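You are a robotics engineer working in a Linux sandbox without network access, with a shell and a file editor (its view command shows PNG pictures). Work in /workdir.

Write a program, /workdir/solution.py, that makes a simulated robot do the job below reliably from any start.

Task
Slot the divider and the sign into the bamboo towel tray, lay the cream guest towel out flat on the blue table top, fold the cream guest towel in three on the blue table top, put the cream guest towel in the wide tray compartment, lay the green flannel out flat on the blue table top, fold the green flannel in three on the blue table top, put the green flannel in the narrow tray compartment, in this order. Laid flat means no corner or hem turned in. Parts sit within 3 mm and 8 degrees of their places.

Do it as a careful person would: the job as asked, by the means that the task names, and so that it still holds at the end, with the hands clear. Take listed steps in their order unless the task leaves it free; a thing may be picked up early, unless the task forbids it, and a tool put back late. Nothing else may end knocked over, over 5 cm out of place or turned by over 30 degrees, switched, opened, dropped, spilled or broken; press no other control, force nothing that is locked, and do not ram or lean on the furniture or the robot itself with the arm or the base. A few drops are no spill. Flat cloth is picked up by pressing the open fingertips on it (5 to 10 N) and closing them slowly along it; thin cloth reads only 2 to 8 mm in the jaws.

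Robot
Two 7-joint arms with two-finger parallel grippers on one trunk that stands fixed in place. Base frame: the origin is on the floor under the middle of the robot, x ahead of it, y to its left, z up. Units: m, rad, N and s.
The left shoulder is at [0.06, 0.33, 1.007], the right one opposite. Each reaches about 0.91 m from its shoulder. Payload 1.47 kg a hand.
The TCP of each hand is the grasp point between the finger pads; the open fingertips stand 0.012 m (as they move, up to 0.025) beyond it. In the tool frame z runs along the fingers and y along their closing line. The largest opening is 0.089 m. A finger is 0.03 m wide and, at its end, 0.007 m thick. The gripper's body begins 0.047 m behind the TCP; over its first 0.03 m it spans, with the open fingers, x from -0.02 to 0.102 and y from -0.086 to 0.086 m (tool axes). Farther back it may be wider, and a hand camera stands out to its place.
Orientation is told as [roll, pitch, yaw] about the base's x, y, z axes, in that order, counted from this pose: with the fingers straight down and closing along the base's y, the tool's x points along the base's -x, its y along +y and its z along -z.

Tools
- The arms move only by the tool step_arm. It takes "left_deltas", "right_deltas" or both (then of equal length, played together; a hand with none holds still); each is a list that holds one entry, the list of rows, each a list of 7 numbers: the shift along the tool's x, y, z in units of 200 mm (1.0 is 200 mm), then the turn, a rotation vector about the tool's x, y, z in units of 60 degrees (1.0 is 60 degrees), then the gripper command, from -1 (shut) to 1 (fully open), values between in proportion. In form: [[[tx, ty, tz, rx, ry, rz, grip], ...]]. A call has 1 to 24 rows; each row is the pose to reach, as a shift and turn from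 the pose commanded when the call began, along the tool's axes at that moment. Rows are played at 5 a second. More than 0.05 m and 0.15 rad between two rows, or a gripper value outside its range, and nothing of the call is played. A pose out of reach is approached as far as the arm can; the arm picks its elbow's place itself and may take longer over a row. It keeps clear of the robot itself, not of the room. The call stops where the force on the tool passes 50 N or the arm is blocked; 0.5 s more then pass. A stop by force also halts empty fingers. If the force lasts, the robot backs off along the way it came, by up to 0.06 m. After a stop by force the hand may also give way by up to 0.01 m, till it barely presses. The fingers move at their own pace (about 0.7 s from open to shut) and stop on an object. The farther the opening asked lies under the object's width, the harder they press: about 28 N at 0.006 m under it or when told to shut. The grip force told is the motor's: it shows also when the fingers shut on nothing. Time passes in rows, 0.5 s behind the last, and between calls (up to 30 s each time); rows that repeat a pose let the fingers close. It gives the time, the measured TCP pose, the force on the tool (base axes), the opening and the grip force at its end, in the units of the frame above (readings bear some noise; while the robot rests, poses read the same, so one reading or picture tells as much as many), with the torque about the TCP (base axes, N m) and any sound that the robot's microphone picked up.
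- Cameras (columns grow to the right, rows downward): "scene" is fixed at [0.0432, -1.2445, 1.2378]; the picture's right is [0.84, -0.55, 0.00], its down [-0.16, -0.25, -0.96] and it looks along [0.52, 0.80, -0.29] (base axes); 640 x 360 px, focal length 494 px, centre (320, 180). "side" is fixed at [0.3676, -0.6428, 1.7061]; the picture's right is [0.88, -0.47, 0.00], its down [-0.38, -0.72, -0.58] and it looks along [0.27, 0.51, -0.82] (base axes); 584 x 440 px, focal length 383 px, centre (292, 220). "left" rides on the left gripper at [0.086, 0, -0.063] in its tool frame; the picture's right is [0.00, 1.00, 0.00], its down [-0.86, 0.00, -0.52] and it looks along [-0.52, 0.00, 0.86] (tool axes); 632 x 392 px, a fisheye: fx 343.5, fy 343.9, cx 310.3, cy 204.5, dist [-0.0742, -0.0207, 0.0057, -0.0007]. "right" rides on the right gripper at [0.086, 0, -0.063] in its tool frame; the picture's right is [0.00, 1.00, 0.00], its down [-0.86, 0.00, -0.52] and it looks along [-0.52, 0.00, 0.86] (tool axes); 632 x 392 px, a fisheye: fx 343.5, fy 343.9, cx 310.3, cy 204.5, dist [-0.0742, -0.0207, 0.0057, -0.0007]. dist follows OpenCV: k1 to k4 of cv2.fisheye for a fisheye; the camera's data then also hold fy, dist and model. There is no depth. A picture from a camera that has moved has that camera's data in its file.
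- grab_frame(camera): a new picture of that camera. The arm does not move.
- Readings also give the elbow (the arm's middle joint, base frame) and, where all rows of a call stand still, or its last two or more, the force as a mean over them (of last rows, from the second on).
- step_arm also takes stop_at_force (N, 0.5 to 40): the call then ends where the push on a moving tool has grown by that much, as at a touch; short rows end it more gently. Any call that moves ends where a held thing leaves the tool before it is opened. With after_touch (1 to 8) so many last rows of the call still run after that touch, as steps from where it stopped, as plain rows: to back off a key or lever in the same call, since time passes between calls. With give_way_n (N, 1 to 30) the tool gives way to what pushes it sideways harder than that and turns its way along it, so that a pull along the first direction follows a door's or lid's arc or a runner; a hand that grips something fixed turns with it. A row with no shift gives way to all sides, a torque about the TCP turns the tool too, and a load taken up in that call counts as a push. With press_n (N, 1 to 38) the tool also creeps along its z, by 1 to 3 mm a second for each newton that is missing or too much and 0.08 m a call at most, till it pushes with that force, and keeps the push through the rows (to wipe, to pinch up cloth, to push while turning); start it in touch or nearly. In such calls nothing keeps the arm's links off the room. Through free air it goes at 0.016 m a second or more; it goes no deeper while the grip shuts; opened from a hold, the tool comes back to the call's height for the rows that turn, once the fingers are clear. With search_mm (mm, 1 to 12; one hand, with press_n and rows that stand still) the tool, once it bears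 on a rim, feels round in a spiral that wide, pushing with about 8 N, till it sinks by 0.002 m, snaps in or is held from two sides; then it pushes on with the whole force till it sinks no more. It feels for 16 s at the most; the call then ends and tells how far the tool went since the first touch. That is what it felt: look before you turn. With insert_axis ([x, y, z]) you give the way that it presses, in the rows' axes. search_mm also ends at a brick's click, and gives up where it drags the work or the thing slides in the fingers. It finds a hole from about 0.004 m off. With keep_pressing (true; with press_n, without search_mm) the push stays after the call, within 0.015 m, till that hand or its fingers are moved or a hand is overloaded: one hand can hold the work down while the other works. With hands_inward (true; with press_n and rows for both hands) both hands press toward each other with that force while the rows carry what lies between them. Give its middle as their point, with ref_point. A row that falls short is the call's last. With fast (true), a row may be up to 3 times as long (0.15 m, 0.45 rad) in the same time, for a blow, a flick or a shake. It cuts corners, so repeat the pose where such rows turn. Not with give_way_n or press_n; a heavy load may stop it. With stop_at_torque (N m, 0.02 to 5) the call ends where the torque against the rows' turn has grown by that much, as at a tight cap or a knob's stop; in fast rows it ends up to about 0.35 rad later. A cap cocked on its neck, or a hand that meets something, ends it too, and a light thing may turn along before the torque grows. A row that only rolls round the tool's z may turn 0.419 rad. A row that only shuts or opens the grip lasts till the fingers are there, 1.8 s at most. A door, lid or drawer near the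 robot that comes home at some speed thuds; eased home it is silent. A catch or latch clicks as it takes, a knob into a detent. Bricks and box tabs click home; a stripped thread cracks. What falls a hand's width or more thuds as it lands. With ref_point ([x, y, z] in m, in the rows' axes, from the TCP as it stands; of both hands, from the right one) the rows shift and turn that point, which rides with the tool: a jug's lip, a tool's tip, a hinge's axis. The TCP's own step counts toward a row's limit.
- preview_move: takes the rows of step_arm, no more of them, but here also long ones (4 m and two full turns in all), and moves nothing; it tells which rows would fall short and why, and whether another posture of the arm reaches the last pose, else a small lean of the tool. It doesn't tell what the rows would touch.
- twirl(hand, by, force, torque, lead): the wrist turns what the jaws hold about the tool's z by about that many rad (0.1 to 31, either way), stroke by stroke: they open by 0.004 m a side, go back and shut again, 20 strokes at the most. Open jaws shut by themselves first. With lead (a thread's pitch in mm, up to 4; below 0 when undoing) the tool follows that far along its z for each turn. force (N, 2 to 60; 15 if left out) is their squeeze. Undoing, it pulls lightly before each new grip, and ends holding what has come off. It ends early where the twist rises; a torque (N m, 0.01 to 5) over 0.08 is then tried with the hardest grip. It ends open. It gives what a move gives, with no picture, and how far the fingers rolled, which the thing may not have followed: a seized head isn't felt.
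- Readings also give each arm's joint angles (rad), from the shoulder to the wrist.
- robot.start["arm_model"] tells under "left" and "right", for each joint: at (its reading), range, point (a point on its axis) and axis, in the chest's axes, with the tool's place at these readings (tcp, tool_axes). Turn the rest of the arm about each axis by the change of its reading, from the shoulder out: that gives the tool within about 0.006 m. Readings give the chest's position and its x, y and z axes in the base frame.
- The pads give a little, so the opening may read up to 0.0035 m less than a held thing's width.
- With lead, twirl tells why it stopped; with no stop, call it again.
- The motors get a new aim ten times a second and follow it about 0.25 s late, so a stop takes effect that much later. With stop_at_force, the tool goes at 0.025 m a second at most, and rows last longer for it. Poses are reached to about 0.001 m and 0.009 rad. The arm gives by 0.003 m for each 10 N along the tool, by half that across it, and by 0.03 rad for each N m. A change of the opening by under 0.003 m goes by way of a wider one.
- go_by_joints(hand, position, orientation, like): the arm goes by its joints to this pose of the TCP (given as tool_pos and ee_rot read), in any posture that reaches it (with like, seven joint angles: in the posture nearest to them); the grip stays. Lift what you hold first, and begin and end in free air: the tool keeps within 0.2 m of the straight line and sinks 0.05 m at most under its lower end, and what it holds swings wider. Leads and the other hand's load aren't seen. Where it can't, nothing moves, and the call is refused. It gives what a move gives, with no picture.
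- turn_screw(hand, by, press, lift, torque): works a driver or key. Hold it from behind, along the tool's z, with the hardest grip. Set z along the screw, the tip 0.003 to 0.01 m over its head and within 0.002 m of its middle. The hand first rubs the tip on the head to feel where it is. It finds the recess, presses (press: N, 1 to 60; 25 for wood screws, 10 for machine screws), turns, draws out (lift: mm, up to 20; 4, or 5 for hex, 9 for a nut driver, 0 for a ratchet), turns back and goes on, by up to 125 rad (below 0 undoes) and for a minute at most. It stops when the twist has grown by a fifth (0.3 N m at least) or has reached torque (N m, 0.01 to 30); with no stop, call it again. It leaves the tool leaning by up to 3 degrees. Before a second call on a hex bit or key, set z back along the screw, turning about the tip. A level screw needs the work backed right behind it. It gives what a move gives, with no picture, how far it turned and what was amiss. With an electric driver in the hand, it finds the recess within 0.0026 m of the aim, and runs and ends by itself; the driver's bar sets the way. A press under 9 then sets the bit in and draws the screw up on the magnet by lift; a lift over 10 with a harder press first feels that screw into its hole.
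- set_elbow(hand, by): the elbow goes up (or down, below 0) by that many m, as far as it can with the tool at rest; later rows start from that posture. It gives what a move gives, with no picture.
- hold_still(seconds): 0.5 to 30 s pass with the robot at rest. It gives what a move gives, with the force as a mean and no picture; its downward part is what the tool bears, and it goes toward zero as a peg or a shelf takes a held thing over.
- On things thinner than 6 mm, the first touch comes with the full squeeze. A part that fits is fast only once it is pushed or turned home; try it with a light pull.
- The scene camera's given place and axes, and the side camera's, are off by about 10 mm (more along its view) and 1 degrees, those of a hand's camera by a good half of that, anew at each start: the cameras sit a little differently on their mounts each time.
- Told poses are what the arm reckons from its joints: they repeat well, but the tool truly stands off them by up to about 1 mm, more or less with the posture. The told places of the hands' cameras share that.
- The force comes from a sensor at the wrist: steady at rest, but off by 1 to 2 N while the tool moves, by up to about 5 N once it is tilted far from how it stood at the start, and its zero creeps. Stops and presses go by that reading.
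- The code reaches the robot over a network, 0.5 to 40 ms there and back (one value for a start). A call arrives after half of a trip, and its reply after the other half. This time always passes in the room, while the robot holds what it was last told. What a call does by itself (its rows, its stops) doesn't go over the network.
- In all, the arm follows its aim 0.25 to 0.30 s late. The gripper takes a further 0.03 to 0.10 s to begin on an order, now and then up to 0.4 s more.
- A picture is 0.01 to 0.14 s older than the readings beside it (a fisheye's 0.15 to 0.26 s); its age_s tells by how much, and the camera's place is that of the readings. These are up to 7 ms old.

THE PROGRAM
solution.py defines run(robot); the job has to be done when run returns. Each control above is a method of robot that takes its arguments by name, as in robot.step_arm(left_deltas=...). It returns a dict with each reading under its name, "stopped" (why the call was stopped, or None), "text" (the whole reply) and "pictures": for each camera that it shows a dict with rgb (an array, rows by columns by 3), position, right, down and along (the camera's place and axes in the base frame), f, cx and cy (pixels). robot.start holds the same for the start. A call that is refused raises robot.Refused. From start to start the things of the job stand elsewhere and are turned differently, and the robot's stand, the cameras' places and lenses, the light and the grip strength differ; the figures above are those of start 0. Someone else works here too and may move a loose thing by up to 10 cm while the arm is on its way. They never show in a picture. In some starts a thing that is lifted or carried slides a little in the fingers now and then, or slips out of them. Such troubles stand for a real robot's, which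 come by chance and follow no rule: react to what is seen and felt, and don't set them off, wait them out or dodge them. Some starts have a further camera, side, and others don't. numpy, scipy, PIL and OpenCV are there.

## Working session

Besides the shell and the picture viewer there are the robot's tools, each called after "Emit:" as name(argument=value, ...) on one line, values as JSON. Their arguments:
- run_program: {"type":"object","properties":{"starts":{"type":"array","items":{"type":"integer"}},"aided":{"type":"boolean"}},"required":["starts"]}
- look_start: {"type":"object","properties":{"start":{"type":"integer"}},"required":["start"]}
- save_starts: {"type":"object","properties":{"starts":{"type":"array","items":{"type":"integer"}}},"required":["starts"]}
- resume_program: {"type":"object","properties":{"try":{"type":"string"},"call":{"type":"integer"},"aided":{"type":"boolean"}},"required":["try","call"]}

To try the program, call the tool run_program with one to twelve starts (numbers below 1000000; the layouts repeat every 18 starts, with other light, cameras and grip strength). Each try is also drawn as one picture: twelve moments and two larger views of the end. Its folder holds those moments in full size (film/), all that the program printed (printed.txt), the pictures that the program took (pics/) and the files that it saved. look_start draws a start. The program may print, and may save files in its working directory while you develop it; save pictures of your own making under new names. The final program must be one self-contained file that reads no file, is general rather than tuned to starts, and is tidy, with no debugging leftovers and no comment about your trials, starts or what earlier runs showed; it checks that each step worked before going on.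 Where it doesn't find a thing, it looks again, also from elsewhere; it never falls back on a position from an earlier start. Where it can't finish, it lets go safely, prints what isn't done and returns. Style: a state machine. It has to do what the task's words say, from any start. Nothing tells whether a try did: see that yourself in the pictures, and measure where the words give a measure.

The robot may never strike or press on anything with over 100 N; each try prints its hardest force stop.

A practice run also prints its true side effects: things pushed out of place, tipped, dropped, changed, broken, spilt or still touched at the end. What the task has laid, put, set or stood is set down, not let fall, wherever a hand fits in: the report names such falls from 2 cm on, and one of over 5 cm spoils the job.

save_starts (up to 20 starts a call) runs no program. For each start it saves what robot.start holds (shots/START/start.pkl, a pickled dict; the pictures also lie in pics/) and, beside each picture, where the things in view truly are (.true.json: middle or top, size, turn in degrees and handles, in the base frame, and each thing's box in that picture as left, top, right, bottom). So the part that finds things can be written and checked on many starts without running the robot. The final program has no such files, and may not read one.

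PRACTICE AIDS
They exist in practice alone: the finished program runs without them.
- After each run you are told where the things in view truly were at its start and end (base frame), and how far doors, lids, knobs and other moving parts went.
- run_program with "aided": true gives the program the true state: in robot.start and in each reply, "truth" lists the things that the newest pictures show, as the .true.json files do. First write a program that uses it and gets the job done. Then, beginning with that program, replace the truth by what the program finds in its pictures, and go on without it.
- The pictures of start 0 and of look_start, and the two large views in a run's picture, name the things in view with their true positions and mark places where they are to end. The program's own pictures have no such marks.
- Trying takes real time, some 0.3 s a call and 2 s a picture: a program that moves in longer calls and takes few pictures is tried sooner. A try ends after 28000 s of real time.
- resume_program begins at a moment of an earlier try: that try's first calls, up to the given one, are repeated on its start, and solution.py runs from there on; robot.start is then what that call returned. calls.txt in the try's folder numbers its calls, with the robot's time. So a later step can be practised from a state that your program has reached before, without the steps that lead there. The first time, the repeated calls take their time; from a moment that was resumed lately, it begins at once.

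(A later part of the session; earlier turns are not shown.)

```bash
cd /workdir && cat src/a_geom.py src/b_things.py src/dbg.py
```

```text
"""Assembles the towel tray, then flattens, folds and stows the two cloths, by the hands' cameras and by touch."""
import enum
import itertools
import math
from collections import Counter
from contextlib import suppress
from dataclasses import dataclass

import cv2
import numpy as np
from numpy.linalg import inv, norm
from scipy import ndimage, optimize
from scipy.spatial.transform import Rotation

PI = math.pi
HANDS = ("left", "right")
SIDE = {"left": 1, "right": -1}
OTHER = {"left": "right", "right": "left"}
MAX_OPENING = 0.089
TABLE_Z = 0.74


class Setback(Exception):
    """A step did not work; the job goes on from a new look."""


class ShortFall(Setback):
    """A hand did not get as far as it was sent."""


# ---------------------------------------------------------------- geometry

def vec(*values):
    return np.array(values, float)


def unit(v):
    return np.asarray(v, float) / (norm(v, axis=-1, keepdims=True) + 1e-12)


def heading(v):
    return math.atan2(v[1], v[0])


def along(angle):
    return vec(math.cos(angle), math.sin(angle))


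def left_of(v):
    return np.stack([-v[..., 1], v[..., 0]], -1)


def wrap(angle, period=2 * PI):
    return (angle + period / 2) % period - period / 2


def nearest(angle, target, period=PI):
    return target + wrap(angle - target, period)


def at_height(xy, z):
    return np.concatenate([xy, np.full(np.shape(xy)[:-1] + (1,), z)], -1)


def frame(shift=(0, 0, 0), spin=(0, 0, 0), about=(0, 0, 0)):
    """A rigid motion: a turn by a rotation vector about a point, then a shift."""
    matrix = np.eye(4)
    matrix[:3, :3] = cv2.Rodrigues(vec(*spin))[0]
    matrix[:3, 3] = vec(*shift) + about - matrix[:3, :3] @ about
    return matrix


def on_table(x, y, yaw):
    return frame((x, y, TABLE_Z), (0, 0, yaw))


def moved(matrix, points):
    return np.asarray(points, float) @ matrix[:3, :3].T + matrix[:3, 3]


def grid(low, high, cell):
    return np.dstack(np.meshgrid(*(np.arange(low[i], high[i], cell) for i in (0, 1)), indexing="ij"))


def attitude(roll, pitch, yaw):
    return Rotation.from_euler("xyz", [roll, pitch, yaw]).as_matrix() @ np.diag([-1.0, 1.0, -1.0])


class Pose:
    """A hand's place: TCP position, yaw of the wrist, lean of the fingers (toward x and y) and the opening."""

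    def __init__(self, p, yaw, lean=(0, 0), opening=MAX_OPENING):
        self.p, self.yaw, self.lean, self.opening = vec(*p), float(yaw), vec(*lean), opening

    @staticmethod
    def of(matrix, near_yaw, opening):
        lean = unit(matrix[:2, 2]) * math.acos(np.clip(-matrix[2, 2], -1, 1))
        upright = frame(spin=(-lean[1], lean[0], 0)) @ matrix
        return Pose(matrix[:3, 3], nearest(heading(-upright[:2, 0]), near_yaw, 2 * PI), lean, opening)

    @property
    def matrix(self):
        matrix = frame(self.p, (self.lean[1], -self.lean[0], 0))
        matrix[:3, :3] = matrix[:3, :3] @ attitude(0, 0, self.yaw)
        return matrix

    @property
    def pointing(self):
        return self.matrix[:3, 2]

    def but(self, yaw=None, lean=None, opening=None, z=None, shift=(0, 0, 0)):
        pose = Pose(self.p + shift, self.yaw if yaw is None else yaw,
                    self.lean if lean is None else lean, self.opening if opening is None else opening)
        if z is not None:
            pose.p[2] = z
        return pose

    def back(self, distance):
        return self.but(shift=-distance * self.pointing)

    def toward(self, other, s):
        return Pose(self.p + s * (other.p - self.p), self.yaw + s * (other.yaw - self.yaw),
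                    self.lean + s * (other.lean - self.lean), other.opening)


SHOULDER = {"left": vec(0.06, 0.33, 1.007), "right": vec(0.06, -0.33, 1.007)}
WRIST_BACK, WRIST_ASIDE, ARM_LENGTH = 0.247, 0.076, 0.634
CAMERA_PLACE = vec(0.086, 0, -0.063)
CLEAR_SIGHT = 0.36


def overreach(hand, pose):
    """By how much the pose lies beyond the arm's reach (below 0: within it)."""
    pointing = pose.pointing
    wrist = pose.p - WRIST_BACK * pointing - SHOULDER[hand]
    axial = wrist @ pointing
    return math.hypot(axial, norm(wrist - axial * pointing) - WRIST_ASIDE) - ARM_LENGTH


def leaning(hand, pose):
    """The pose, with the fingers leant away from the shoulder as far as it takes to reach it."""
    away = unit((pose.p - SHOULDER[hand])[:2])
    for angle in np.arange(0, 1.2, 0.02):
        leant = pose.but(lean=pose.lean + angle * away)
        if overreach(hand, leant) <= 0:
            break
    return leant


def extra_lean(hand, pose):
    return norm(leaning(hand, pose).lean - pose.lean)


def mid_yaw(hand, p):
    """The yaw in the middle of the wrist's range at this place: the camera is on the far side."""
    return heading(p[:2] - SHOULDER[hand][:2]) + SIDE[hand] * (PI - 0.5)


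def wrist_free(hand, pose):
    """The pose, turned back if need be from the end of the wrist's range."""
    middle = mid_yaw(hand, pose.p)
    return pose.but(yaw=np.clip(pose.yaw, middle - 2.7, middle + 2.7))


def clearance(poses):
    """The gap between the two hands and forearms, each taken as a chain of balls."""
    chains = []
    for hand, pose in poses.items():
        balls = moved(leaning(hand, pose).matrix, [CAMERA_PLACE, (0, 0.03, -0.07), (0, -0.03, -0.07), (0, 0, -0.16), (0, 0, -WRIST_BACK)])
        to_elbow = along(heading(SHOULDER[hand] - balls[-1]) - 0.35 * SIDE[hand])
        chains.append(np.r_[balls, [balls[-1] + (*(back * to_elbow), up) for back, up in ((0.076, 0), (0.15, 0.03), (0.23, 0.06))]])
    radii = vec(0.03, 0.04, 0.04, 0.045, 0.055, 0.055, 0.05, 0.05)
    return (norm(chains[0][:, None] - chains[1], axis=-1) - radii - radii[:, None]).min()


def hand_pose(hand, matrix, opening):
    return Pose.of(matrix, mid_yaw(hand, matrix[:3, 3]), opening)


def viewpoint(hand, eye, target):
    """The pose that shows the target clear of the fingers, from as near to the given eye as the arm reaches."""
    eye = vec(max(eye[0], 0.36), *eye[1:])
    while True:
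        sight = unit(target - eye)
        lean = unit(sight[:2]) * min(0.75, math.acos(-sight[2])) + (CLEAR_SIGHT, 0)
        pose = Pose((0, 0, 0), SIDE[hand] * PI, lean)
        pose = pose.but(shift=eye - moved(pose.matrix, CAMERA_PLACE))
        if overreach(hand, pose) <= -0.01:
            return pose
        eye[:2] += 0.02 * unit((SHOULDER[hand] + (0.3, 0, 0) - eye)[:2])


# ---------------------------------------------------------------- the things

@dataclass(eq=False)
class Part:
    """A part of the tray. Its frame stands in the middle of its foot."""
    name: str
    boxes: np.ndarray
    turns: list     # motions that leave it as it is
    rests: tuple    # the turns with which it can rest on a table
    seat: tuple     # its place in the tray's frame
    hover: tuple    # where it is held, from the mouth of its seat, for the camera to see both well
    grips: tuple    # for the left hand: the usual one, and those for when it has fallen
    offer: Pose     # the grip by which one hand takes it from the other

    @property
    def corners(self):
        return np.array([c for box in self.boxes for c in itertools.product(*box.T)])

    @property
    def middle(self):
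        return self.corners.mean(0)

    @property
    def length(self):
        return np.ptp(self.corners, axis=0).max()


@dataclass(eq=False)
class Cloth:
    name: str
    colour: str
    length: float
    width: float
    bay: tuple      # the sides of its compartment, along the tray's y


TRAY = np.array([[(-0.168, -0.162, 0), (0.168, 0.162, 0.04)], [(0.16, 0.0355, 0), (0.196, 0.0745, 0.04)]])
TRAY_FLOOR, TRAY_RIM, TRAY_HALF_INSIDE = 0.006, 0.04, 0.16
LEAFLET = np.array([(x, y, z) for x, z in ((-0.012, 0), (0.09, 0.275), (0.21, 0)) for y in np.linspace(-0.225, 0.225, 7)])

DIVIDER = Part("divider", np.array([[(-0.1595, -0.007, 0), (0.1595, 0.007, 0.044)]]),
               [frame(spin=spin, about=(0, 0, 0.022)) for spin in PI * np.eye(4, 3, -1)],
               rests=((0, 0, 0), (PI / 2, 0, 0)), seat=(0, -0.026, TRAY_FLOOR), hover=(0, 0, 0.09),
               grips=(Pose((0, 0, 0.04), PI, opening=0.05), Pose((0.035, 0.0205, 0.022), PI, (0, -PI / 2), 0.07)),
               offer=Pose((-0.12, 0, 0.035), PI, opening=0.045))
SIGN = Part("sign", np.array([[(-0.008, -0.012, 0), (0.008, 0.012, 0.04)], [(-0.003, -0.04, 0.04), (0.003, 0.04, 0.08)]]),
            [frame(), frame(spin=(0, 0, PI))],
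            rests=((0, 0, 0), (0, 1.695, 0), (0.96, 0, 0)), seat=(0.1805, 0.055, TRAY_FLOOR), hover=(-0.025, 0, 0.016),
            grips=(Pose((0, 0, 0.066), PI, (0.45, 0)), Pose((0.0195, 0, 0.016), PI, (-PI / 2, 0), 0.042),
                   *(Pose((0, 0.024, 0.068), yaw, (0, -0.6), 0.04) for yaw in (PI / 2, -PI / 2))),
            offer=Pose((0, 0, 0.066), PI, (0.45, 0)))
TOWEL = Cloth("cream guest towel", "cream", 0.418, 0.279, (-0.019, 0.154))
FLANNEL = Cloth("green flannel", "green", 0.267, 0.267, (-0.154, -0.033))


import time as _time, json as _json, pickle as _pickle  #DBG
_T0 = _time.time()  #DBG
def _r(x):  #DBG
    if isinstance(x, (np.ndarray, float, np.floating)): return np.round(np.asarray(x, float), 4).tolist()  #DBG
    return [_r(v) for v in x] if isinstance(x, (list, tuple)) else x  #DBG
def log(*a):  #DBG
    with open("log.txt", "a") as f: print("[%5.0f]" % (_time.time() - _T0), *[_r(x) for x in a], file=f)  #DBG
def st(b, tag, hands=HANDS):  #DBG
    log(tag, "t=%.1f" % b.last["time"], (b.last["stopped"] or "")[:70], *[(h[0], b.last[h + "_tool_pos"], b.last[h + "_wrist_force"], b.opening(h)) for h in hands], {k: v for k, v in b.last.items() if not k.startswith(("left_", "right_", "chest", "stopped")) and "joints allow" not in k and k not in ("stopped", "text", "time", "truth", "pictures")} or "")  #DBG
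TRUTH = {}; SHOTS = []  #DBG
def truth(name): return next((t for n, t in TRUTH.items() if name in n), None)  #DBG
LIMIT = 1e9; ONCE = False; OBS = []  #DBG
def keep(job):  #DBG
    s = job.scene  #DBG
    if s.table is not None and s.tray is not None: _json.dump(dict(mounts={h: c.mount.tolist() for h, c in job.body.cameras.items()}, blue={h: c.blue.tolist() for h, c in job.body.cameras.items()}, low=s.table.low.tolist(), high=s.table.high.tolist(), leaflet=s.table.leaflet.tolist(), tray=s.tray.tolist(), shots=SHOTS, obs=OBS), open("keep.json", "w"))  #DBG
def plan_view(pictures, low, high, cell=0.00125):  #DBG
    cells = grid(low, high, cell); tot = 0; wt = 1e-6  #DBG
    for p in pictures:  #DBG
        uv = p.project(at_height(cells, 0.745)); w = (sample(p.clear, uv) + 1e-4) * np.exp(-np.minimum(norm(cells - p.place[:2, 3], axis=-1), 0.5) / 0.02) * 1e14  #DBG
        tot = tot + w[..., None] * sample(p.rgb, uv) * (vec(105, 120, 135) / np.median(p.rgb[p.mask("table")], 0)); wt = wt + w  #DBG
    return np.ascontiguousarray(np.clip(tot / wt[..., None], 0, 255).astype(np.uint8)[::-1, ::-1, ::-1])  #DBG
def show(f, grips=None):  #DBG
    s = f.shape; low, high = s.centre - (0.24, 0.3), s.centre + (0.24, 0.3); px = lambda p: tuple(int(v) for v in ((high - p[:2]) / 0.00125)[::-1])  #DBG
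    if grips is None:  #DBG
        t = truth(f.cloth.name); im = f._im = plan_view(s.pictures, low, high)  #DBG
        OBS.append(dict(name=f.cloth.colour, shot=len(SHOTS), truth=t, time=f.body.last["time"]))  #DBG
        for tip in s.tips:  #DBG
            q = tip.point - 0.02 * unit(tip.sides.sum(0)); cv2.putText(im, "%d" % (100 * tip.merit), (px(q)[0] - 8, px(q)[1] + 5), 0, 0.45, (0, 255, 255), 1, 16)  #DBG
        for k, c in zip(t["own_corners"] if t else [], [(0, 0, 255), (0, 160, 0), (255, 0, 0), (255, 0, 255)]): cv2.circle(im, px(vec(*k)), 4, c, 2)  #DBG
        cv2.putText(im, "%.2f / %s" % (s.cover, t and t["lies_open"]), (330, 16), 0, 0.55, (255, 255, 255), 1, 16)  #DBG
        log("OBS", len(OBS), s.cover, s.centre, t and (t["lies_open"], t["top_z"], t["own_corners"]))  #DBG
    else:  #DBG
        im = f._im  #DBG
        for h, g in grips.items():  #DBG
            for y in (-.5, .5): cv2.line(im, *[px(moved(g.matrix, (x, y * g.opening, 0.025))) for x in (-.01, .01)], (0, 0, 0) if h == "left" else (0, 90, 200), 2)  #DBG
    cv2.imwrite("o%02d.jpg" % len(OBS), im)  #DBG
def peek(f, hand, tag):  #DBG
    if TRUTH:  #DBG
        t = truth(f.cloth.name); log("peek", tag, f.body.aim[hand].p, t["own_corners"], t["centre"])  #DBG
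UNTIL = None  #DBG
def snap(b): b.robot.grab_frame(camera="scene")  #DBG
```

```bash
cd /workdir && cat src/c_vision.py src/d_shape.py
```

```text
# ---------------------------------------------------------------- seeing

# Tests on warmth (red over blue), greenness and brightness: logarithms, counted from those of the table top.
COLOURS = {
    "table": lambda w, g, l: (abs(w + 0.1 * np.minimum(l, -0.1)) < 0.08) & (abs(g) < 0.05) & (l > -1.1),
    "bamboo": lambda w, g, l: (w > 0.6) & (g > 0.03),
    "dark": lambda w, g, l: (((w > 0.3) & (g < 0.05 * w - 0.025) & (l < w - 0.45)) | (g < 0.217 * w - 0.035 * l - 0.168) & (w > 0.7)
                             | ((w < -0.02) & (g < 0.05) & (l < -0.45))),
    "cream": lambda w, g, l: (w + 0.25 * np.maximum(l, 0) > 0.19) & (w < 0.58) & (abs(g - 0.03) < 0.06) & (l > -0.8),
    "green": lambda w, g, l: (g > 0.11) & (w < 0.42),
}


def tones(rgb):
    red, green, blue = np.moveaxis(np.log(cv2.GaussianBlur(rgb.astype(np.float32), (0, 0), 0.9) + 4), -1, 0)
    return np.stack([red - blue, green - (red + blue) / 2, (red + green + blue) / 3])


def disc(radius):
    return cv2.getStructuringElement(cv2.MORPH_ELLIPSE, (2 * radius + 1,) * 2)


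def opened(mask, radius):
    return cv2.morphologyEx(mask.astype(np.uint8), cv2.MORPH_OPEN, disc(radius))


def closed(mask, radius):
    return cv2.morphologyEx(mask.astype(np.uint8), cv2.MORPH_CLOSE, disc(radius))


def contours(mask):
    """The outlines of a mask's patches as (column, row), the largest first."""
    found = cv2.findContours(mask.astype(np.uint8), cv2.RETR_EXTERNAL, cv2.CHAIN_APPROX_NONE)[0]
    return [c[:, 0] for c in sorted(found, key=cv2.contourArea, reverse=True)]


def sample(image, pixels):
    pixels = pixels.astype(np.float32)
    return cv2.remap(image.astype(np.float32), pixels[..., 0], pixels[..., 1], cv2.INTER_LINEAR)


class Camera:
    """What is learnt of a hand's camera: its shift and turn on its mount, and how it shows the table top."""

    def __init__(self):
        self.mount = np.eye(4)
        self.blue = None


class Picture:
    def __init__(self, data, camera):
        self.rgb, self.camera = np.asarray(data["rgb"]), camera
        self.told = frame(data["position"])
        self.told[:3, :3] = Rotation.from_matrix(np.transpose([data["right"], data["down"], data["along"]])).as_matrix()
        self.focal, self.centre = vec(data["f"], data.get("fy", data["f"])), vec(data["cx"], data["cy"])
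        self.angles = np.linspace(0, 1.5, 1501)
        fisheye = data.get("model") == "fisheye"
        self.radii = self.angles * np.polyval([*data["dist"][::-1], 1], self.angles ** 2) if fisheye else np.tan(self.angles)
        self.clear = np.zeros(self.rgb.shape[:2], np.uint8)
        cv2.circle(self.clear, self.centre.astype(int), int(0.96 * data["f"]), 1, -1)
        tone = tones(self.rgb)
        if camera.blue is None:
            lit = tone[:, self.rgb.max(-1) > 60]
            camera.blue = np.median(lit[:, lit[0] < np.percentile(lit[0], 10) + 0.06], axis=1)
        self.tone = tone - camera.blue[:, None, None]
        table = COLOURS["table"](*self.tone)
        if table.mean() > 0.05:
            self.tone[2] -= np.median(self.tone[2][table])

    @property
    def place(self):
        return self.told @ self.camera.mount

    def project(self, points):
        q = moved(inv(self.place), points)
        aside = np.hypot(q[..., 0], q[..., 1]) + 1e-12
        radius = np.interp(np.arctan2(aside, q[..., 2]), self.angles, self.radii)
        return q[..., :2] * (radius / aside)[..., None] * self.focal + self.centre

    def sights(self, pixels):
        """The directions that pixels look in, in the camera's axes."""
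        q = (pixels - self.centre) / self.focal
        angle = np.interp(norm(q, axis=-1, keepdims=True), self.radii, self.angles)
        return np.concatenate([unit(q) * np.sin(angle), np.cos(angle)], -1)

    def hide(self, points):
        cv2.fillConvexPoly(self.clear, cv2.convexHull(self.project(points).astype(np.int32)), 0)

    def hide_fingers(self, tool, opening):
        tip = np.interp(opening, (0.04, 0.07, MAX_OPENING), (0.028, 0.023, 0.016))
        for side in (1, -1):
            self.hide(moved(tool, [(x, side * (opening / 2 + y), z) for z, thick in ((tip, 0.01), (tip - 0.055, 0.026))
                                   for x in (-0.018, 0.018) for y in (-0.002, thick)]))

    def keep_to(self, table):
        """Leaves out the leaflet and all that lies beyond the table's edges."""
        corners = np.array([table.low, (table.low[0], table.high[1]), table.high, (table.high[0], table.low[1])])
        edge = np.linspace(corners, np.roll(corners, -1, 0), 30, axis=1).reshape(-1, 2)
        self.clear &= cv2.fillPoly(0 * self.clear, [self.project(at_height(edge, TABLE_Z)).astype(np.int32)], 1)
        self.hide(moved(table.leaflet, LEAFLET))

    def mask(self, colour):
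        mask = COLOURS[colour](*self.tone)
        if colour == "dark":
            # The sign's face can have the hue of the shaded table top. It is told by its print, or by lying amid bamboo.
            warmth, greenness, light = self.tone
            ground = cv2.morphologyEx(light, cv2.MORPH_OPEN, disc(7))
            slate = (ground < -0.5) & (warmth < 0.3) & (greenness < 0.06) & (self.clear > 0)
            letters = slate & (light > ground + 0.25)
            mask |= slate & (cv2.blur(letters.astype(np.float32), (25, 25)) > 0.03)
            bamboo = self.mask("bamboo")
            holes = ndimage.binary_fill_holes(bamboo) & ~bamboo
            mask |= holes & ~ndimage.binary_propagation(opened(self.mask("cream") | self.mask("green"), 8), mask=holes)
        return mask & (self.clear > 0)

    def edge_rays(self, colour, against):
        """Rays (origin, direction) through the points where patches of one colour end against the others."""
        beyond = sum(self.mask(other) for other in against)
        steps = np.arange(-4, 4.1, 0.5)
        pixels = [np.zeros((0, 2))]
        for contour in contours(opened(closed(self.mask(colour), 3), 1)):
            if len(contour) < 30:
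                continue
            line = ndimage.gaussian_filter1d(contour.astype(float), 1.5, axis=0, mode="wrap")
            out = left_of(unit(np.roll(line, -2, 0) - np.roll(line, 2, 0)))
            across = line[:, None] + out[:, None] * steps[:, None]
            colours = sample(self.rgb, across)
            change, shade = np.gradient(colours, axis=1), unit(colours[:, -1:])
            slope = norm(change - 0.75 * shade * (change * shade).sum(-1, keepdims=True), axis=2)
            slope *= abs(steps - steps[(slope * np.exp(-steps ** 2 / 8)).argmax(1), None]) < 1.6
            weight = np.maximum(slope - 0.6 * slope.max(1, keepdims=True), 1e-9)
            shift = weight @ steps / weight.sum(1)
            good = (sample(beyond, across)[:, -1] > 0.5) & (sample(self.clear, across).min(1) > 0.99)
            pixels.append((line + out * shift[:, None])[good])
        sights = self.sights(np.concatenate(pixels)) @ self.place[:3, :3].T
        return np.stack([np.broadcast_to(self.place[:3, 3], sights.shape), sights], 1)


def calibrate(pictures):
    """Finds how the cameras sit on their mounts, so that the rays to features shared by pictures meet."""
    features = []
    for picture in pictures:
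        grey = cv2.cvtColor(picture.rgb, cv2.COLOR_RGB2GRAY)
        keys, codes = cv2.SIFT_create(1500, contrastThreshold=0.02).detectAndCompute(grey, cv2.erode(picture.clear, disc(16)))
        features.append((picture.sights(np.array([k.pt for k in keys]) - 0.25), unit(np.sqrt(codes))))
    pairs, sights = [], []
    for i, j in itertools.combinations(range(len(pictures)), 2):
        unlike = 1 - features[i][1] @ features[j][1].T
        rows = np.arange(len(unlike))
        best, second = np.argpartition(unlike, 1, axis=1)[:, :2].T
        sure = (unlike[rows, best] < 0.56 * unlike[rows, second]) & (unlike.argmin(0)[best] == rows)
        pairs += [(i, j)] * sure.sum()
        sights += list(zip(features[i][0][sure], features[j][0][best[sure]]))
    pairs, sights = np.array(pairs), np.array(sights)
    cameras = list(dict.fromkeys(picture.camera for picture in pictures))

    def misses(x):
        for camera, (shift, spin) in zip(cameras, x.reshape(-1, 2, 3)):
            camera.mount = frame(0.012 * shift, 0.02 * spin)
        places = np.array([picture.place for picture in pictures])[pairs]
        rays = np.einsum("nkij,nkj->nki", places[..., :3, :3], sights)
        normals = np.cross(places[:, 1:, :3, 3] - places[:, :1, :3, 3], rays)
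        return pictures[0].focal[0] * (normals[:, 0] * rays[:, 1]).sum(1) / (norm(normals, axis=(1, 2)) + 1e-9)

    x = np.zeros(6 * len(cameras))
    for gate, spread in ((15, 3), (4, 1), (1.5, 0.3)):
        near = abs(misses(x)) < gate
        x = optimize.least_squares(lambda x: np.r_[misses(x)[near] / spread, x], x, loss="cauchy").x
    misses(x)
    log("mounts", near.sum(), x.reshape(-1, 2, 3) * vec(12, 20)[:, None])  #DBG


def shown(pictures, colour, points, grow=0):
    """For each point of a grid: the share of the pictures that see it which show this colour, and their number."""
    hits = seen = 0
    for picture in pictures:
        pixels = picture.project(points)
        clear = sample(picture.clear, pixels) > 0.99
        hits = hits + clear * sample(cv2.dilate(picture.mask(colour).astype(np.uint8), disc(grow)), pixels)
        seen = seen + clear
    return hits / np.maximum(seen, 1), seen


def gaps(boxes, place, rays):
    """How far each ray passes outside a body made of boxes; below 0 it goes through."""
    directions = rays[:, 1] @ place[:3, :3]
    normals = unit(np.cross(directions[:, None], np.eye(3)))
    offsets = np.einsum("nij,nj->ni", normals, moved(inv(place), rays[:, 0]))
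    centres, halves = boxes.mean(1).T, (boxes[:, 1] - boxes[:, 0]).T / 2
    return (abs(offsets[..., None] - normals @ centres) - abs(normals) @ halves).max(1).min(1)


def fit_outline(boxes, guess, rays, leeway, spreads=(0.01, 0.003, 0.001)):
    """Moves a body until the rays graze it. leeway: how far it may be off, along and about x, y and z.

    Gives its place and the share of the rays that agree with it; those through it count less, as print has edges too."""
    if len(rays) < 80:
        return guess, 0.0
    rays = rays[::1 + len(rays) // 300]
    axes, middle = np.diag(leeway)[:, np.flatnonzero(leeway)], moved(guess, boxes.mean((0, 1)))

    def place(x):
        return frame(*np.split(axes @ x, 2), about=middle) @ guess

    def misses(x, spread):
        gap = gaps(boxes, place(x), rays) / spread
        return np.r_[np.sign(gap) * np.sqrt(np.log1p(gap ** 2) * 60 / len(rays)), x]

    x = np.zeros(axes.shape[1])
    for spread in spreads:
        x = optimize.least_squares(misses, x, args=(spread,), ftol=1e-4, max_nfev=25).x
    gap = gaps(boxes, place(x), rays)
    return place(x), np.sum(abs(gap) < 0.002) / np.where(gap < -0.002, 0.4, 1).sum()


class Table:
    """The table top as a set of pictures shows it: its bounds, and where the leaflet's front stands."""
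    CELL = 0.005

    def __init__(self, pictures):
        cells = grid((0.1, -1.4), (1.4, 1.4), self.CELL)
        patches = contours(opened(shown(pictures, "table", at_height(cells, TABLE_Z))[0] >= 0.5, 3))
        edge = [cells[c[:, 1], c[:, 0]] for c in patches if cv2.contourArea(c) * self.CELL ** 2 > 0.08]
        if not edge:
            raise Setback("the blue table top is not in sight")
        self.low, self.high = np.percentile(np.concatenate(edge), (4, 96), axis=0)
        self.middle = (self.low + self.high) / 2
        self.cells = grid(self.low, self.high, self.CELL)
        self.leaflet = None

    def find_leaflet(self, pictures):
        bare = shown(pictures, "table", at_height(self.cells, TABLE_Z))[0]
        paper = shown(pictures, "cream", at_height(self.cells, TABLE_Z))[0]
        around = grid((-0.25, -0.25), (0.251, 0.251), self.CELL)
        best = 0
        for yaw in np.arange(-0.3, 0.301, 0.02):
            deep, wide = around @ along(yaw), abs(around @ left_of(along(yaw)))
            sheet = (abs(deep - 0.015) < 0.015) & (wide < 0.21)
            before = (abs(deep) < 0.03) & (wide < 0.25) & ~sheet
            score = cv2.filter2D(paper - bare, -1, sheet / sheet.sum()) + cv2.filter2D(bare, -1, before / before.sum())
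            if score.max() > best:
                best = score.max()
                self.leaflet = on_table(*self.cells.reshape(-1, 2)[score.argmax()], yaw)
        log("table", self.low, self.high, "leaflet", self.leaflet[:2, 3] - self.middle, heading(self.leaflet[:2, 0]), best)  #DBG

    def patches(self, mask):
        return [self.cells[c[:, 1], c[:, 0]].astype(np.float32) for c in contours(mask)]

    def find_tray(self, pictures):
        share, _ = shown(pictures, "bamboo", at_height(self.cells, TABLE_Z + TRAY_RIM), grow=2)
        patches = self.patches(closed(share > 0.6, 4))
        if not patches:
            return None
        centre, _, angle = cv2.minAreaRect(patches[0])
        return fit_tray(pictures, on_table(*centre, wrap(math.radians(angle), PI / 2)), 0.04)

    def spot_part(self, part, pictures, fitted, near=None):
        """Roughly where a part is, or None. fitted: the places of the parts that are not looked for."""
        dark = False
        for height in (0.008, 0.025, 0.042, 0.062):
            share, seen = shown(pictures, "dark", at_height(self.cells, TABLE_Z + height), grow=2)
            dark = dark | ((share > 0.7) & (share * seen > 1.5))
        for other, place in fitted.items():
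            local = moved(inv(place), at_height(self.cells, TABLE_Z))[..., :2]
            dark &= (abs(local) > other.corners.max(0)[:2] + 0.015).any(-1)
        for patch in self.patches(closed(dark, 1)):
            centre, size, _ = cv2.minAreaRect(patch)
            if 0.4 < max(size) / part.length < 1.7 and (near is None or norm(near - centre) < 0.15):
                return vec(*centre)
        return None


def fit_tray(pictures, guess, doubt):
    rays = np.concatenate([picture.edge_rays("bamboo", ["table"]) for picture in pictures])
    rays = rays[abs(gaps(TRAY, guess, rays)) < doubt]
    place, agreement = fit_outline(TRAY, guess, rays, vec(doubt, doubt, 0.003, 0, 0, 3 * doubt), (doubt / 2, 0.002, 0.0007))
    log("tray", place[:2, 3], heading(place[:2, 0]), len(rays), agreement)  #DBG
    return place if agreement > 0.5 else None


def part_rays(part, pictures, guess, doubt, fitted):
    rays = np.concatenate([picture.edge_rays("dark", ["table", "bamboo", "green"]) for picture in pictures])
    rays = rays[gaps(part.boxes, guess, rays) < doubt]
    for other, place in fitted.items():
        rays = rays[gaps(other.boxes, place, rays) > 0.004]
    return rays


def fit_part(part, pictures, spot, floor, fitted):
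    """The place of a part near a spot, or None. Its ways of resting on the floor there are likelier than any other."""
    rays = part_rays(part, pictures, frame(vec(*spot, TABLE_Z + 0.03) - part.middle), 0.55 * part.length, fitted)
    guesses = []
    for spin, yaw in itertools.product(part.rests, np.arange(8) * PI / 4):
        turned = frame(spin=(0, 0, yaw)) @ frame(spin=spin) @ frame(-part.middle)
        guesses.append(frame((*spot, floor - moved(turned, part.corners)[:, 2].min())) @ turned)
    level, free = vec(0.1, 0.1, 0, 0, 0, 1), vec(0.1, 0.1, 0.1, 1, 1, 1)
    few = rays[::1 + len(rays) // 200]
    rough = sorted((fit_outline(part.boxes, guess, few, level, (0.02, 0.003)) for guess in guesses), key=lambda fit: -fit[1])
    resting = max((fit_outline(part.boxes, place, rays, level, (0.002, 0.001)) for place, _ in rough[:6:2]), key=lambda fit: fit[1])
    propped = max((fit_outline(part.boxes, place, few, free) for place, _ in rough[:18:2]), key=lambda fit: fit[1])
    place, agreement = resting if resting[1] > propped[1] - 0.12 else propped
    log("part", part.name, spot, len(rays), resting[1], propped[1], moved(place, part.middle), place[:3, 2], heading(place[:2, 0]))  #DBG
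    return max((place @ turn for turn in part.turns), key=lambda p: p[2, 2]) if agreement > 0.5 and len(rays) > 200 else None


@dataclass(eq=False)
class Tip:
    """A point of a cloth's outline, the directions of its two sides, and how likely it is one of the cloth's corners."""
    index: int
    point: np.ndarray
    sides: np.ndarray
    merit: float
    on_diagonal: bool = False


class Shape:
    """A cloth as it lies, seen from above."""
    CELL = 0.001

    def __init__(self, cloth, pictures, patch, z):
        self.cloth, self.pictures = cloth, pictures
        cells = grid(patch.min(0) - 0.03, patch.max(0) + 0.03, self.CELL)
        contour = contours(opened(closed(shown(pictures, cloth.colour, at_height(cells, z))[0] > 0.6, 2), 2))[0]
        line = ndimage.gaussian_filter1d(cells[contour[:, 1], contour[:, 0]], 1.5, axis=0, mode="wrap")
        run = np.r_[0, np.cumsum(norm(np.diff(line, axis=0), axis=1))]
        self.outline = np.stack([np.interp(np.arange(0, run[-1], self.CELL), run, v) for v in line.T], -1)
        moments = cv2.moments(self.outline.astype(np.float32))
        self.area, self.centre = moments["m00"], vec(moments["m10"], moments["m01"]) / moments["m00"]
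        self.cover = self.area / (cloth.length * cloth.width)
        ahead, behind = (np.roll(self.outline, k, 0) - self.outline for k in (-16, 16))
        angle = np.arctan2((left_of(ahead) * behind).sum(1), (ahead * behind).sum(1)) % (2 * PI)
        sharp = (angle == ndimage.minimum_filter1d(angle, 33, mode="wrap")) & (angle < 2.5)
        self.tips = [self.tip(i) for i in np.flatnonzero(sharp)]
        self.mark_diagonal()

    def stretch(self, first, last):
        return self.outline[np.arange(first, last, np.sign(last - first)) % len(self.outline)]

    def thickness(self, first, last):
        """The height of the cloth's edge along a stretch, from how it shifts between the pictures."""
        points = self.stretch(first, last)
        out = -left_of(unit(points[-1] - points[0])) * np.sign(last - first)
        across = at_height(points[::3, None] + out * np.arange(-0.012, 0.02, 0.001)[:, None], TABLE_Z)
        slants, shifts = [], []
        for picture in self.pictures:
            pixels, eye = picture.project(across), picture.place[:3, 3]
            if sample(picture.clear, pixels).min() > 0.99:
                slants.append((points.mean(0) - eye[:2]) @ out / (eye[2] - TABLE_Z))
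                shifts.append(0.001 * np.median(sample(picture.mask(self.cloth.colour), pixels).sum(1)))
        if len(slants) < 2:
            return 0.006
        slants = slants - np.mean(slants)
        return (slants @ shifts + 0.03 * 0.006) / (slants @ slants + 0.03)

    def tip(self, i):
        point = self.outline[i]
        stretches = [self.stretch(i + 6 * k, i + 32 * k) for k in (1, -1)]
        sides = unit([s[-8:].mean(0) - s[:8].mean(0) for s in stretches])
        normals = left_of(sides)
        apex = np.linalg.lstsq(normals, [n @ s.mean(0) for n, s in zip(normals, stretches)], rcond=None)[0]
        angle, blunt = math.acos(sides[0] @ sides[1]), norm(apex - point)
        thick = max(self.thickness(i + 6 * k, i + 32 * k) for k in (1, -1))
        merit = math.exp(-((angle - PI / 2) / 0.6) ** 2 - min(blunt, 0.012) / 0.008 - max(0, thick - 0.004) / 0.004)
        tip = Tip(i, apex if blunt < 0.006 else point, sides, merit)
        tip.info = (angle, blunt, thick)  #DBG
        return tip

    def mark_diagonal(self):
        """Two tips that lie farther apart than a hem is long are opposite corners."""
        ends = max(itertools.combinations(self.tips, 2), key=lambda tips: norm(tips[0].point - tips[1].point), default=None)
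        if ends and norm(ends[0].point - ends[1].point) > self.cloth.length + 0.02:
            for tip in ends:
                tip.merit, tip.on_diagonal = tip.merit + 0.03, True

    def straight_between(self, a, b):
        """Whether the outline runs straight from one tip to the other."""
        first, last = sorted((a.index, b.index))
        normal = left_of(unit(b.point - a.point))
        return any(abs((way - a.point) @ normal).max() < 0.025
                   for way in (self.stretch(first, last), self.stretch(last, first + len(self.outline))))

    def quadrangle(self):
        """The four-sided figure along the outline's sides, as corners[near or far][right or left]."""
        yaw = wrap(math.radians(cv2.minAreaRect(self.outline.astype(np.float32))[2]), PI / 2)
        axes = np.array([along(yaw), left_of(along(yaw))])
        local = self.outline @ axes.T
        share = (local - local.min(0)) / np.ptp(local, axis=0)
        tangent = unit(np.roll(local, -6, 0) - np.roll(local, 6, 0))

        def side(axis, end):
            on = (abs(share[:, 1 - axis] - 0.5) < 0.4) & ((share[:, axis] > 0.5) == end) & (abs(tangent[:, axis]) < 0.5)
            if on.sum() < 5:
                return np.eye(2)[axis], local[:, axis].mean()
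            slope, offset = np.polyfit(local[on, 1 - axis], local[on, axis], 1)
            return np.roll((1, -slope), axis), offset

        return np.array([[np.linalg.solve(*zip(side(0, i), side(1, j))) for j in (0, 1)] for i in (0, 1)]) @ axes

    def is_rectangle(self, deep, wide, slack, bite):
        """Whether it is about so deep and wide, lies square to the robot, and lacks no more than a bite at any corner."""
        corners = self.quadrangle()
        depths, widths = corners[1] - corners[0], corners[:, 1] - corners[:, 0]
        missing = norm(self.outline[:, None, None] - corners, axis=-1).min(0)
        log("rect", norm(depths, axis=1), norm(widths, axis=1), heading(depths.sum(0)), missing.ravel(), self.cover)  #DBG
        return (abs(norm(depths, axis=1) - deep).max() < slack and abs(norm(widths, axis=1) - wide).max() < slack
                and abs(heading(depths.sum(0))) < 0.3 and missing.max() < bite)


def find_cloth(cloth, table, pictures):
    """The cloth's Shape, or None. It lies on the table or heaped on the tray, whichever the pictures agree on more."""
    found = [(cv2.contourArea(patch), patch, z) for z in (TABLE_Z + 0.003, TABLE_Z + 0.05)
             for patch in table.patches(opened(shown(pictures, cloth.colour, at_height(table.cells, z))[0] > 0.6, 1))]
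    area, patch, z = max(found, key=lambda find: find[0], default=(0, None, None))
    return Shape(cloth, pictures, patch, z) if area > 0.004 else None
```

```bash
cd /workdir && cat src/e_body.py
```

```text
# ---------------------------------------------------------------- moving

REST = {hand: Pose((0.45, 0.33 * side, 1.02), 3.0 * side) for hand, side in SIDE.items()}


class Body:
    """The two arms and their cameras."""
    ELBOW_OUT = [-1.67, 0.88, 2.09, 2.13, -0.73, 1.56, 0.5]

    def __init__(self, robot):
        self.robot, self.last = robot, robot.start
        self.cameras = {hand: Camera() for hand in HANDS}
        self.aim = {hand: self.measured(hand, min(MAX_OPENING, self.opening(hand))) for hand in HANDS}

    def measured(self, hand, opening):
        matrix = frame(self.last[hand + "_tool_pos"])
        matrix[:3, :3] = attitude(*self.last[hand + "_ee_rot"])
        return Pose.of(matrix, mid_yaw(hand, matrix[:3, 3]) + SIDE[hand] * self.last[hand + "_joint angles"][6], opening)

    def opening(self, hand):
        return self.last[hand + "_opening"]

    def holds(self, hand):
        return self.aim[hand].opening == 0 and self.opening(hand) > 0.001

    def play(self, paths, **options):
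        """Plays rows of poses. Tells whether a touch that was asked for ended them."""
        for first in range(0, len(next(iter(paths.values()))), 24):
            pieces = {hand: path[first:first + 24] for hand, path in paths.items()}
            rows = {hand + "_deltas": [[self.row(hand, pose) for pose in piece]] for hand, piece in pieces.items()}
            self.last = self.robot.step_arm(**rows, **options)
            stopped = self.last["stopped"]
            led = stopped or "press_n" in options or any("out of reach" in key for key in self.last)
            if (stopped and "changed by as" not in stopped) or any("out of reach" in key for key in self.last): st(self, "!", paths); log("  q", [self.last[h + "_joint angles"] for h in paths], [(p[-1].p, p[-1].yaw, p[-1].lean) for p in pieces.values()])  #DBG
            for hand, piece in pieces.items():
                now = self.measured(hand, piece[-1].opening)
                self.aim[hand] = now if led else piece[-1]
            if stopped:
                if "stop_at_force" in options and "left the tool" not in stopped:
                    return True
                raise Setback(stopped)
            if "press_n" not in options and any(norm(self.aim[h].p - piece[-1].p) > 0.012 for h, piece in pieces.items()):
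                raise ShortFall("a pose was out of reach")
        return False

    def row(self, hand, pose):
        change = inv(self.aim[hand].matrix) @ pose.matrix
        spin = Rotation.from_matrix(change[:3, :3]).as_rotvec()
        return np.r_[change[:3, 3] / 0.2, spin / (PI / 3), np.clip(2 * pose.opening / MAX_OPENING - 1, -1, 1)].tolist()

    def move(self, *goals, step=0.045, spin=0.14, hold=0, **options):
        """Takes the hands together through goals, each a pose by hand, leaning them where their reach needs it."""
        now, paths = dict(self.aim), {hand: [] for hand in goals[0]}
        for goal in goals:
            goal = {hand: leaning(hand, pose) for hand, pose in goal.items()}
            count = max(max(norm(pose.p - now[hand].p) / step,
                            (abs(pose.yaw - now[hand].yaw) + norm(pose.lean - now[hand].lean)) / spin)
                        for hand, pose in goal.items())
            for hand, pose in goal.items():
                paths[hand] += [now[hand].toward(pose, s) for s in np.linspace(0, 1, int(count) + 2)[1:]]
            now.update(goal)
        if step > 0.05:
            options["fast"] = True
        return self.play({hand: path + path[-1:] * hold for hand, path in paths.items()}, **options)

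    def hurry(self, *goals, hold=0):
        self.move(*goals, step=0.08, spin=0.33, hold=hold)

    def go(self, hand, *poses, **options):
        return self.move(*({hand: pose} for pose in poses), **options)

    def grip(self, hands, opening):
        self.move({hand: self.aim[hand].but(opening=opening) for hand in hands})

    def swing(self, hand, pose):
        """Goes to a pose by the joints, into a posture that leaves room for the other arm."""
        angles = Rotation.from_matrix(pose.matrix[:3, :3] @ attitude(0, 0, 0)).as_euler("xyz")
        self.last = self.robot.go_by_joints(hand=hand, position=pose.p.tolist(), orientation=angles.tolist(), like=self.ELBOW_OUT)
        self.aim[hand] = self.measured(hand, self.aim[hand].opening)

    def take_posture(self, hands=HANDS):
        for hand in sorted(hands, key=lambda h: -SIDE[h] * self.aim[h].p[1]):
            self.swing(hand, REST[hand])

    def unwind(self, always=False):
        """Takes that posture again if an arm has wound itself far out of it."""
        joints = {hand: self.last[hand + "_joint angles"] for hand in HANDS}
        log("posture", *joints.values())  #DBG
        wound = [hand for hand, q in joints.items() if always or max(q[1], 0) * math.sin(q[2]) < 0.3 or np.abs(q[:5:2]).max() > 2.75]
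        if wound:
            log("unwind", [self.last[h + "_joint angles"] for h in wound])  #DBG
            with suppress(ShortFall):
                self.hurry(REST)
            self.take_posture(wound)

    def let_go(self):
        """Sets down whatever the hands hold, opens them and lifts them clear."""
        self.aim = {hand: self.measured(hand, self.aim[hand].opening) for hand in HANDS}
        holding = [hand for hand in HANDS if self.holds(hand)]
        try:
            if holding:
                self.move({h: self.aim[h].but(z=min(self.aim[h].p[2], TABLE_Z + 0.12)) for h in holding})
                self.move({h: self.aim[h].but(z=TABLE_Z + 0.035) for h in holding}, step=0.004, stop_at_force=4)
        except Setback as trouble:
            print("While setting down:", trouble)
        self.move({h: self.aim[h].but(opening=min(MAX_OPENING, self.opening(h) + 0.025)) for h in HANDS})
        self.move({h: self.aim[h].but(z=max(self.aim[h].p[2], TABLE_Z + 0.16)) for h in HANDS})

    def look(self, hand):
        reply = self.robot.grab_frame(camera=hand)
        TRUTH.update({t["name"]: t for t in reply.get("truth", [])}); SHOTS.append((hand, self.opening(hand)))  #DBG
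        picture = Picture(reply["pictures"][hand], self.cameras[hand])
        log("drift", hand, self.measured(hand, 0).p - self.aim[hand].p, self.measured(hand, 0).yaw - self.aim[hand].yaw, self.measured(hand, 0).lean - self.aim[hand].lean, picture.told[:3, 3] - moved(self.measured(hand, 0).matrix, CAMERA_PLACE))  #DBG
        self.aim[hand] = self.measured(hand, self.aim[hand].opening)
        picture.hide_fingers(self.aim[hand].matrix, self.opening(hand))
        return picture


def aside(hand, busy_y):
    """Where a hand waits while the other works as far over as busy_y."""
    return Pose((0.4, SIDE[hand] * np.clip(SIDE[hand] * busy_y + 0.38, 0.35, 0.75), 1.04), SIDE[hand] * PI)


class Scene:
    """What the robot knows of the table, and its ways of looking at it."""
    HAND_CORNERS = np.array([(0, 0, 0.025), (0.105, 0.03, -0.047), (0.105, -0.03, -0.047), (0, 0.075, -0.047), (0, -0.075, -0.047)])

    def __init__(self, body):
        self.body = body
        self.table = self.tray = None
        self.fitted = []
        self.waiting = None     # the shape of a cloth that waits at the table's left end

    def look(self, hand):
        picture = self.body.look(hand)
        if self.table:
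            picture.keep_to(self.table)
        return picture

    def look_from(self, poses):
        with suppress(ShortFall):
            self.body.hurry(poses, hold=2)
        return [self.look(hand) for hand in poses]

    def look_around(self, spot, deep=0.11, wide=0.18, height=0.4):
        """Four pictures of a spot, two by each hand."""
        pictures = []
        for x in (-deep, deep):
            offsets = {hand: vec(x, SIDE[hand] * wide) for hand in HANDS}
            pictures += self.look_from({
                hand: viewpoint(hand, at_height(spot + offset, TABLE_Z + height), at_height(spot + offset / 2, TABLE_Z))
                for hand, offset in offsets.items()})
        self.body.unwind()
        return pictures

    def look_all_over(self, variant=0):
        return self.look_around(self.table.middle - (0.1, 0), 0.18, 0.3 + 0.12 * variant, 0.52 - 0.07 * variant)

    def survey(self):
        def both(x, y, z, yaw, lean, middle=0.0):
            return self.look_from({hand: Pose((x, middle + side * y, z), side * yaw, (lean[0], side * lean[1]))
                                   for hand, side in SIDE.items()})

        self.table = None
        pictures = both(0.42, 0.33, 1.2, PI, (0.65, 0))
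        rough = Table(pictures)
        x, middle = 0.31 + rough.low[0] / 2, 0.6 * rough.middle[1]
        pictures += both(x, 0.22, 1.05, 1.45 * PI, (0.45, 0.15), middle)
        pictures += both(x + 0.12, 0.22, 1.02, PI, (0.9, -0.1), middle)
        pictures += both(x, 0.2, 1.05, 0.55 * PI, (0.4, -0.6), middle)
        pictures += both(x + 0.05, 0.25, 1.05, 0.5, (0, -0.2), middle)
        pictures += both(x, 0.3, 1.08, PI, (0.5, 0), middle)
        self.body.unwind()
        calibrate(pictures)
        table = Table(pictures)
        table.find_leaflet(pictures)
        for picture in pictures:
            picture.keep_to(table)
        self.table = table
        self.find_tray(pictures)
        return pictures

    def find_tray(self, pictures):
        for variant in range(3):
            tray = self.table.find_tray(pictures if variant == 0 else self.look_all_over(variant - 1))
            if tray is not None:
                self.tray = on_table(*tray[:2, 3], heading(tray[:2, 0]))
                return
        raise Setback("the tray is not in sight")

    def tray_in(self, picture):
        """The tray's place as one picture shows it, or None."""
        fits = (fit_tray([picture], self.tray, doubt) for doubt in (0.012, 0.04, 0.13))
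        return next((fit for fit in fits if fit is not None), None)

    def hand_at_tray(self):
        return min(HANDS, key=lambda hand: norm(self.tray[:3, 3] - SHOULDER[hand]))

    def others(self, part):
        return {other: self.tray @ frame(other.seat) for other in self.fitted if other is not part}

    def leaflet_front(self, y):
        """The x that things between these two y must stay before."""
        place = self.table.leaflet
        ends = moved(place, [(0, -0.22, 0), (0, 0.22, 0)])
        return np.interp(y, ends[:, 1], ends[:, 0]).min()

    def near_leaflet(self, pose):
        x, y, z = moved(inv(self.table.leaflet) @ pose.matrix, self.HAND_CORNERS).T
        return ((x > 0.3 * z - 0.012) & (abs(y) < 0.23)).any()

    def room(self):
        """The free stretch of the table along y, from the tray to its left."""
        tray_side = moved(self.tray, [(x, TRAY[0, 1, 1], 0) for x in TRAY[0, :, 0]])[:, 1].max()
        return tray_side + 0.035, (self.waiting.outline[:, 1].min() if self.waiting else self.table.high[1]) - 0.04

    def centred(self, width):
        """The y, as near to the robot's middle as there is room, for something so wide."""
        low, high = self.room()
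        return max(low + width / 2, min(0, high - width / 2))

    def to_wood(self, xy):
        """How far a point is from the tray's end walls, and how far from its side walls and the divider."""
        local = moved(inv(self.tray), at_height(xy, TABLE_Z))[..., :2]
        outside = abs(local) - TRAY_HALF_INSIDE
        across = abs(outside)
        if DIVIDER in self.fitted:
            across[..., 1] = np.minimum(across[..., 1], abs(local[..., 1] - DIVIDER.seat[1]))
        return np.maximum(across, outside[..., ::-1])

    def over_tray(self, xy, margin):
        return (abs(moved(inv(self.tray), at_height(xy, TABLE_Z))[..., :2]) < TRAY[:, 1, :2].max(0) + margin).all(-1)
```

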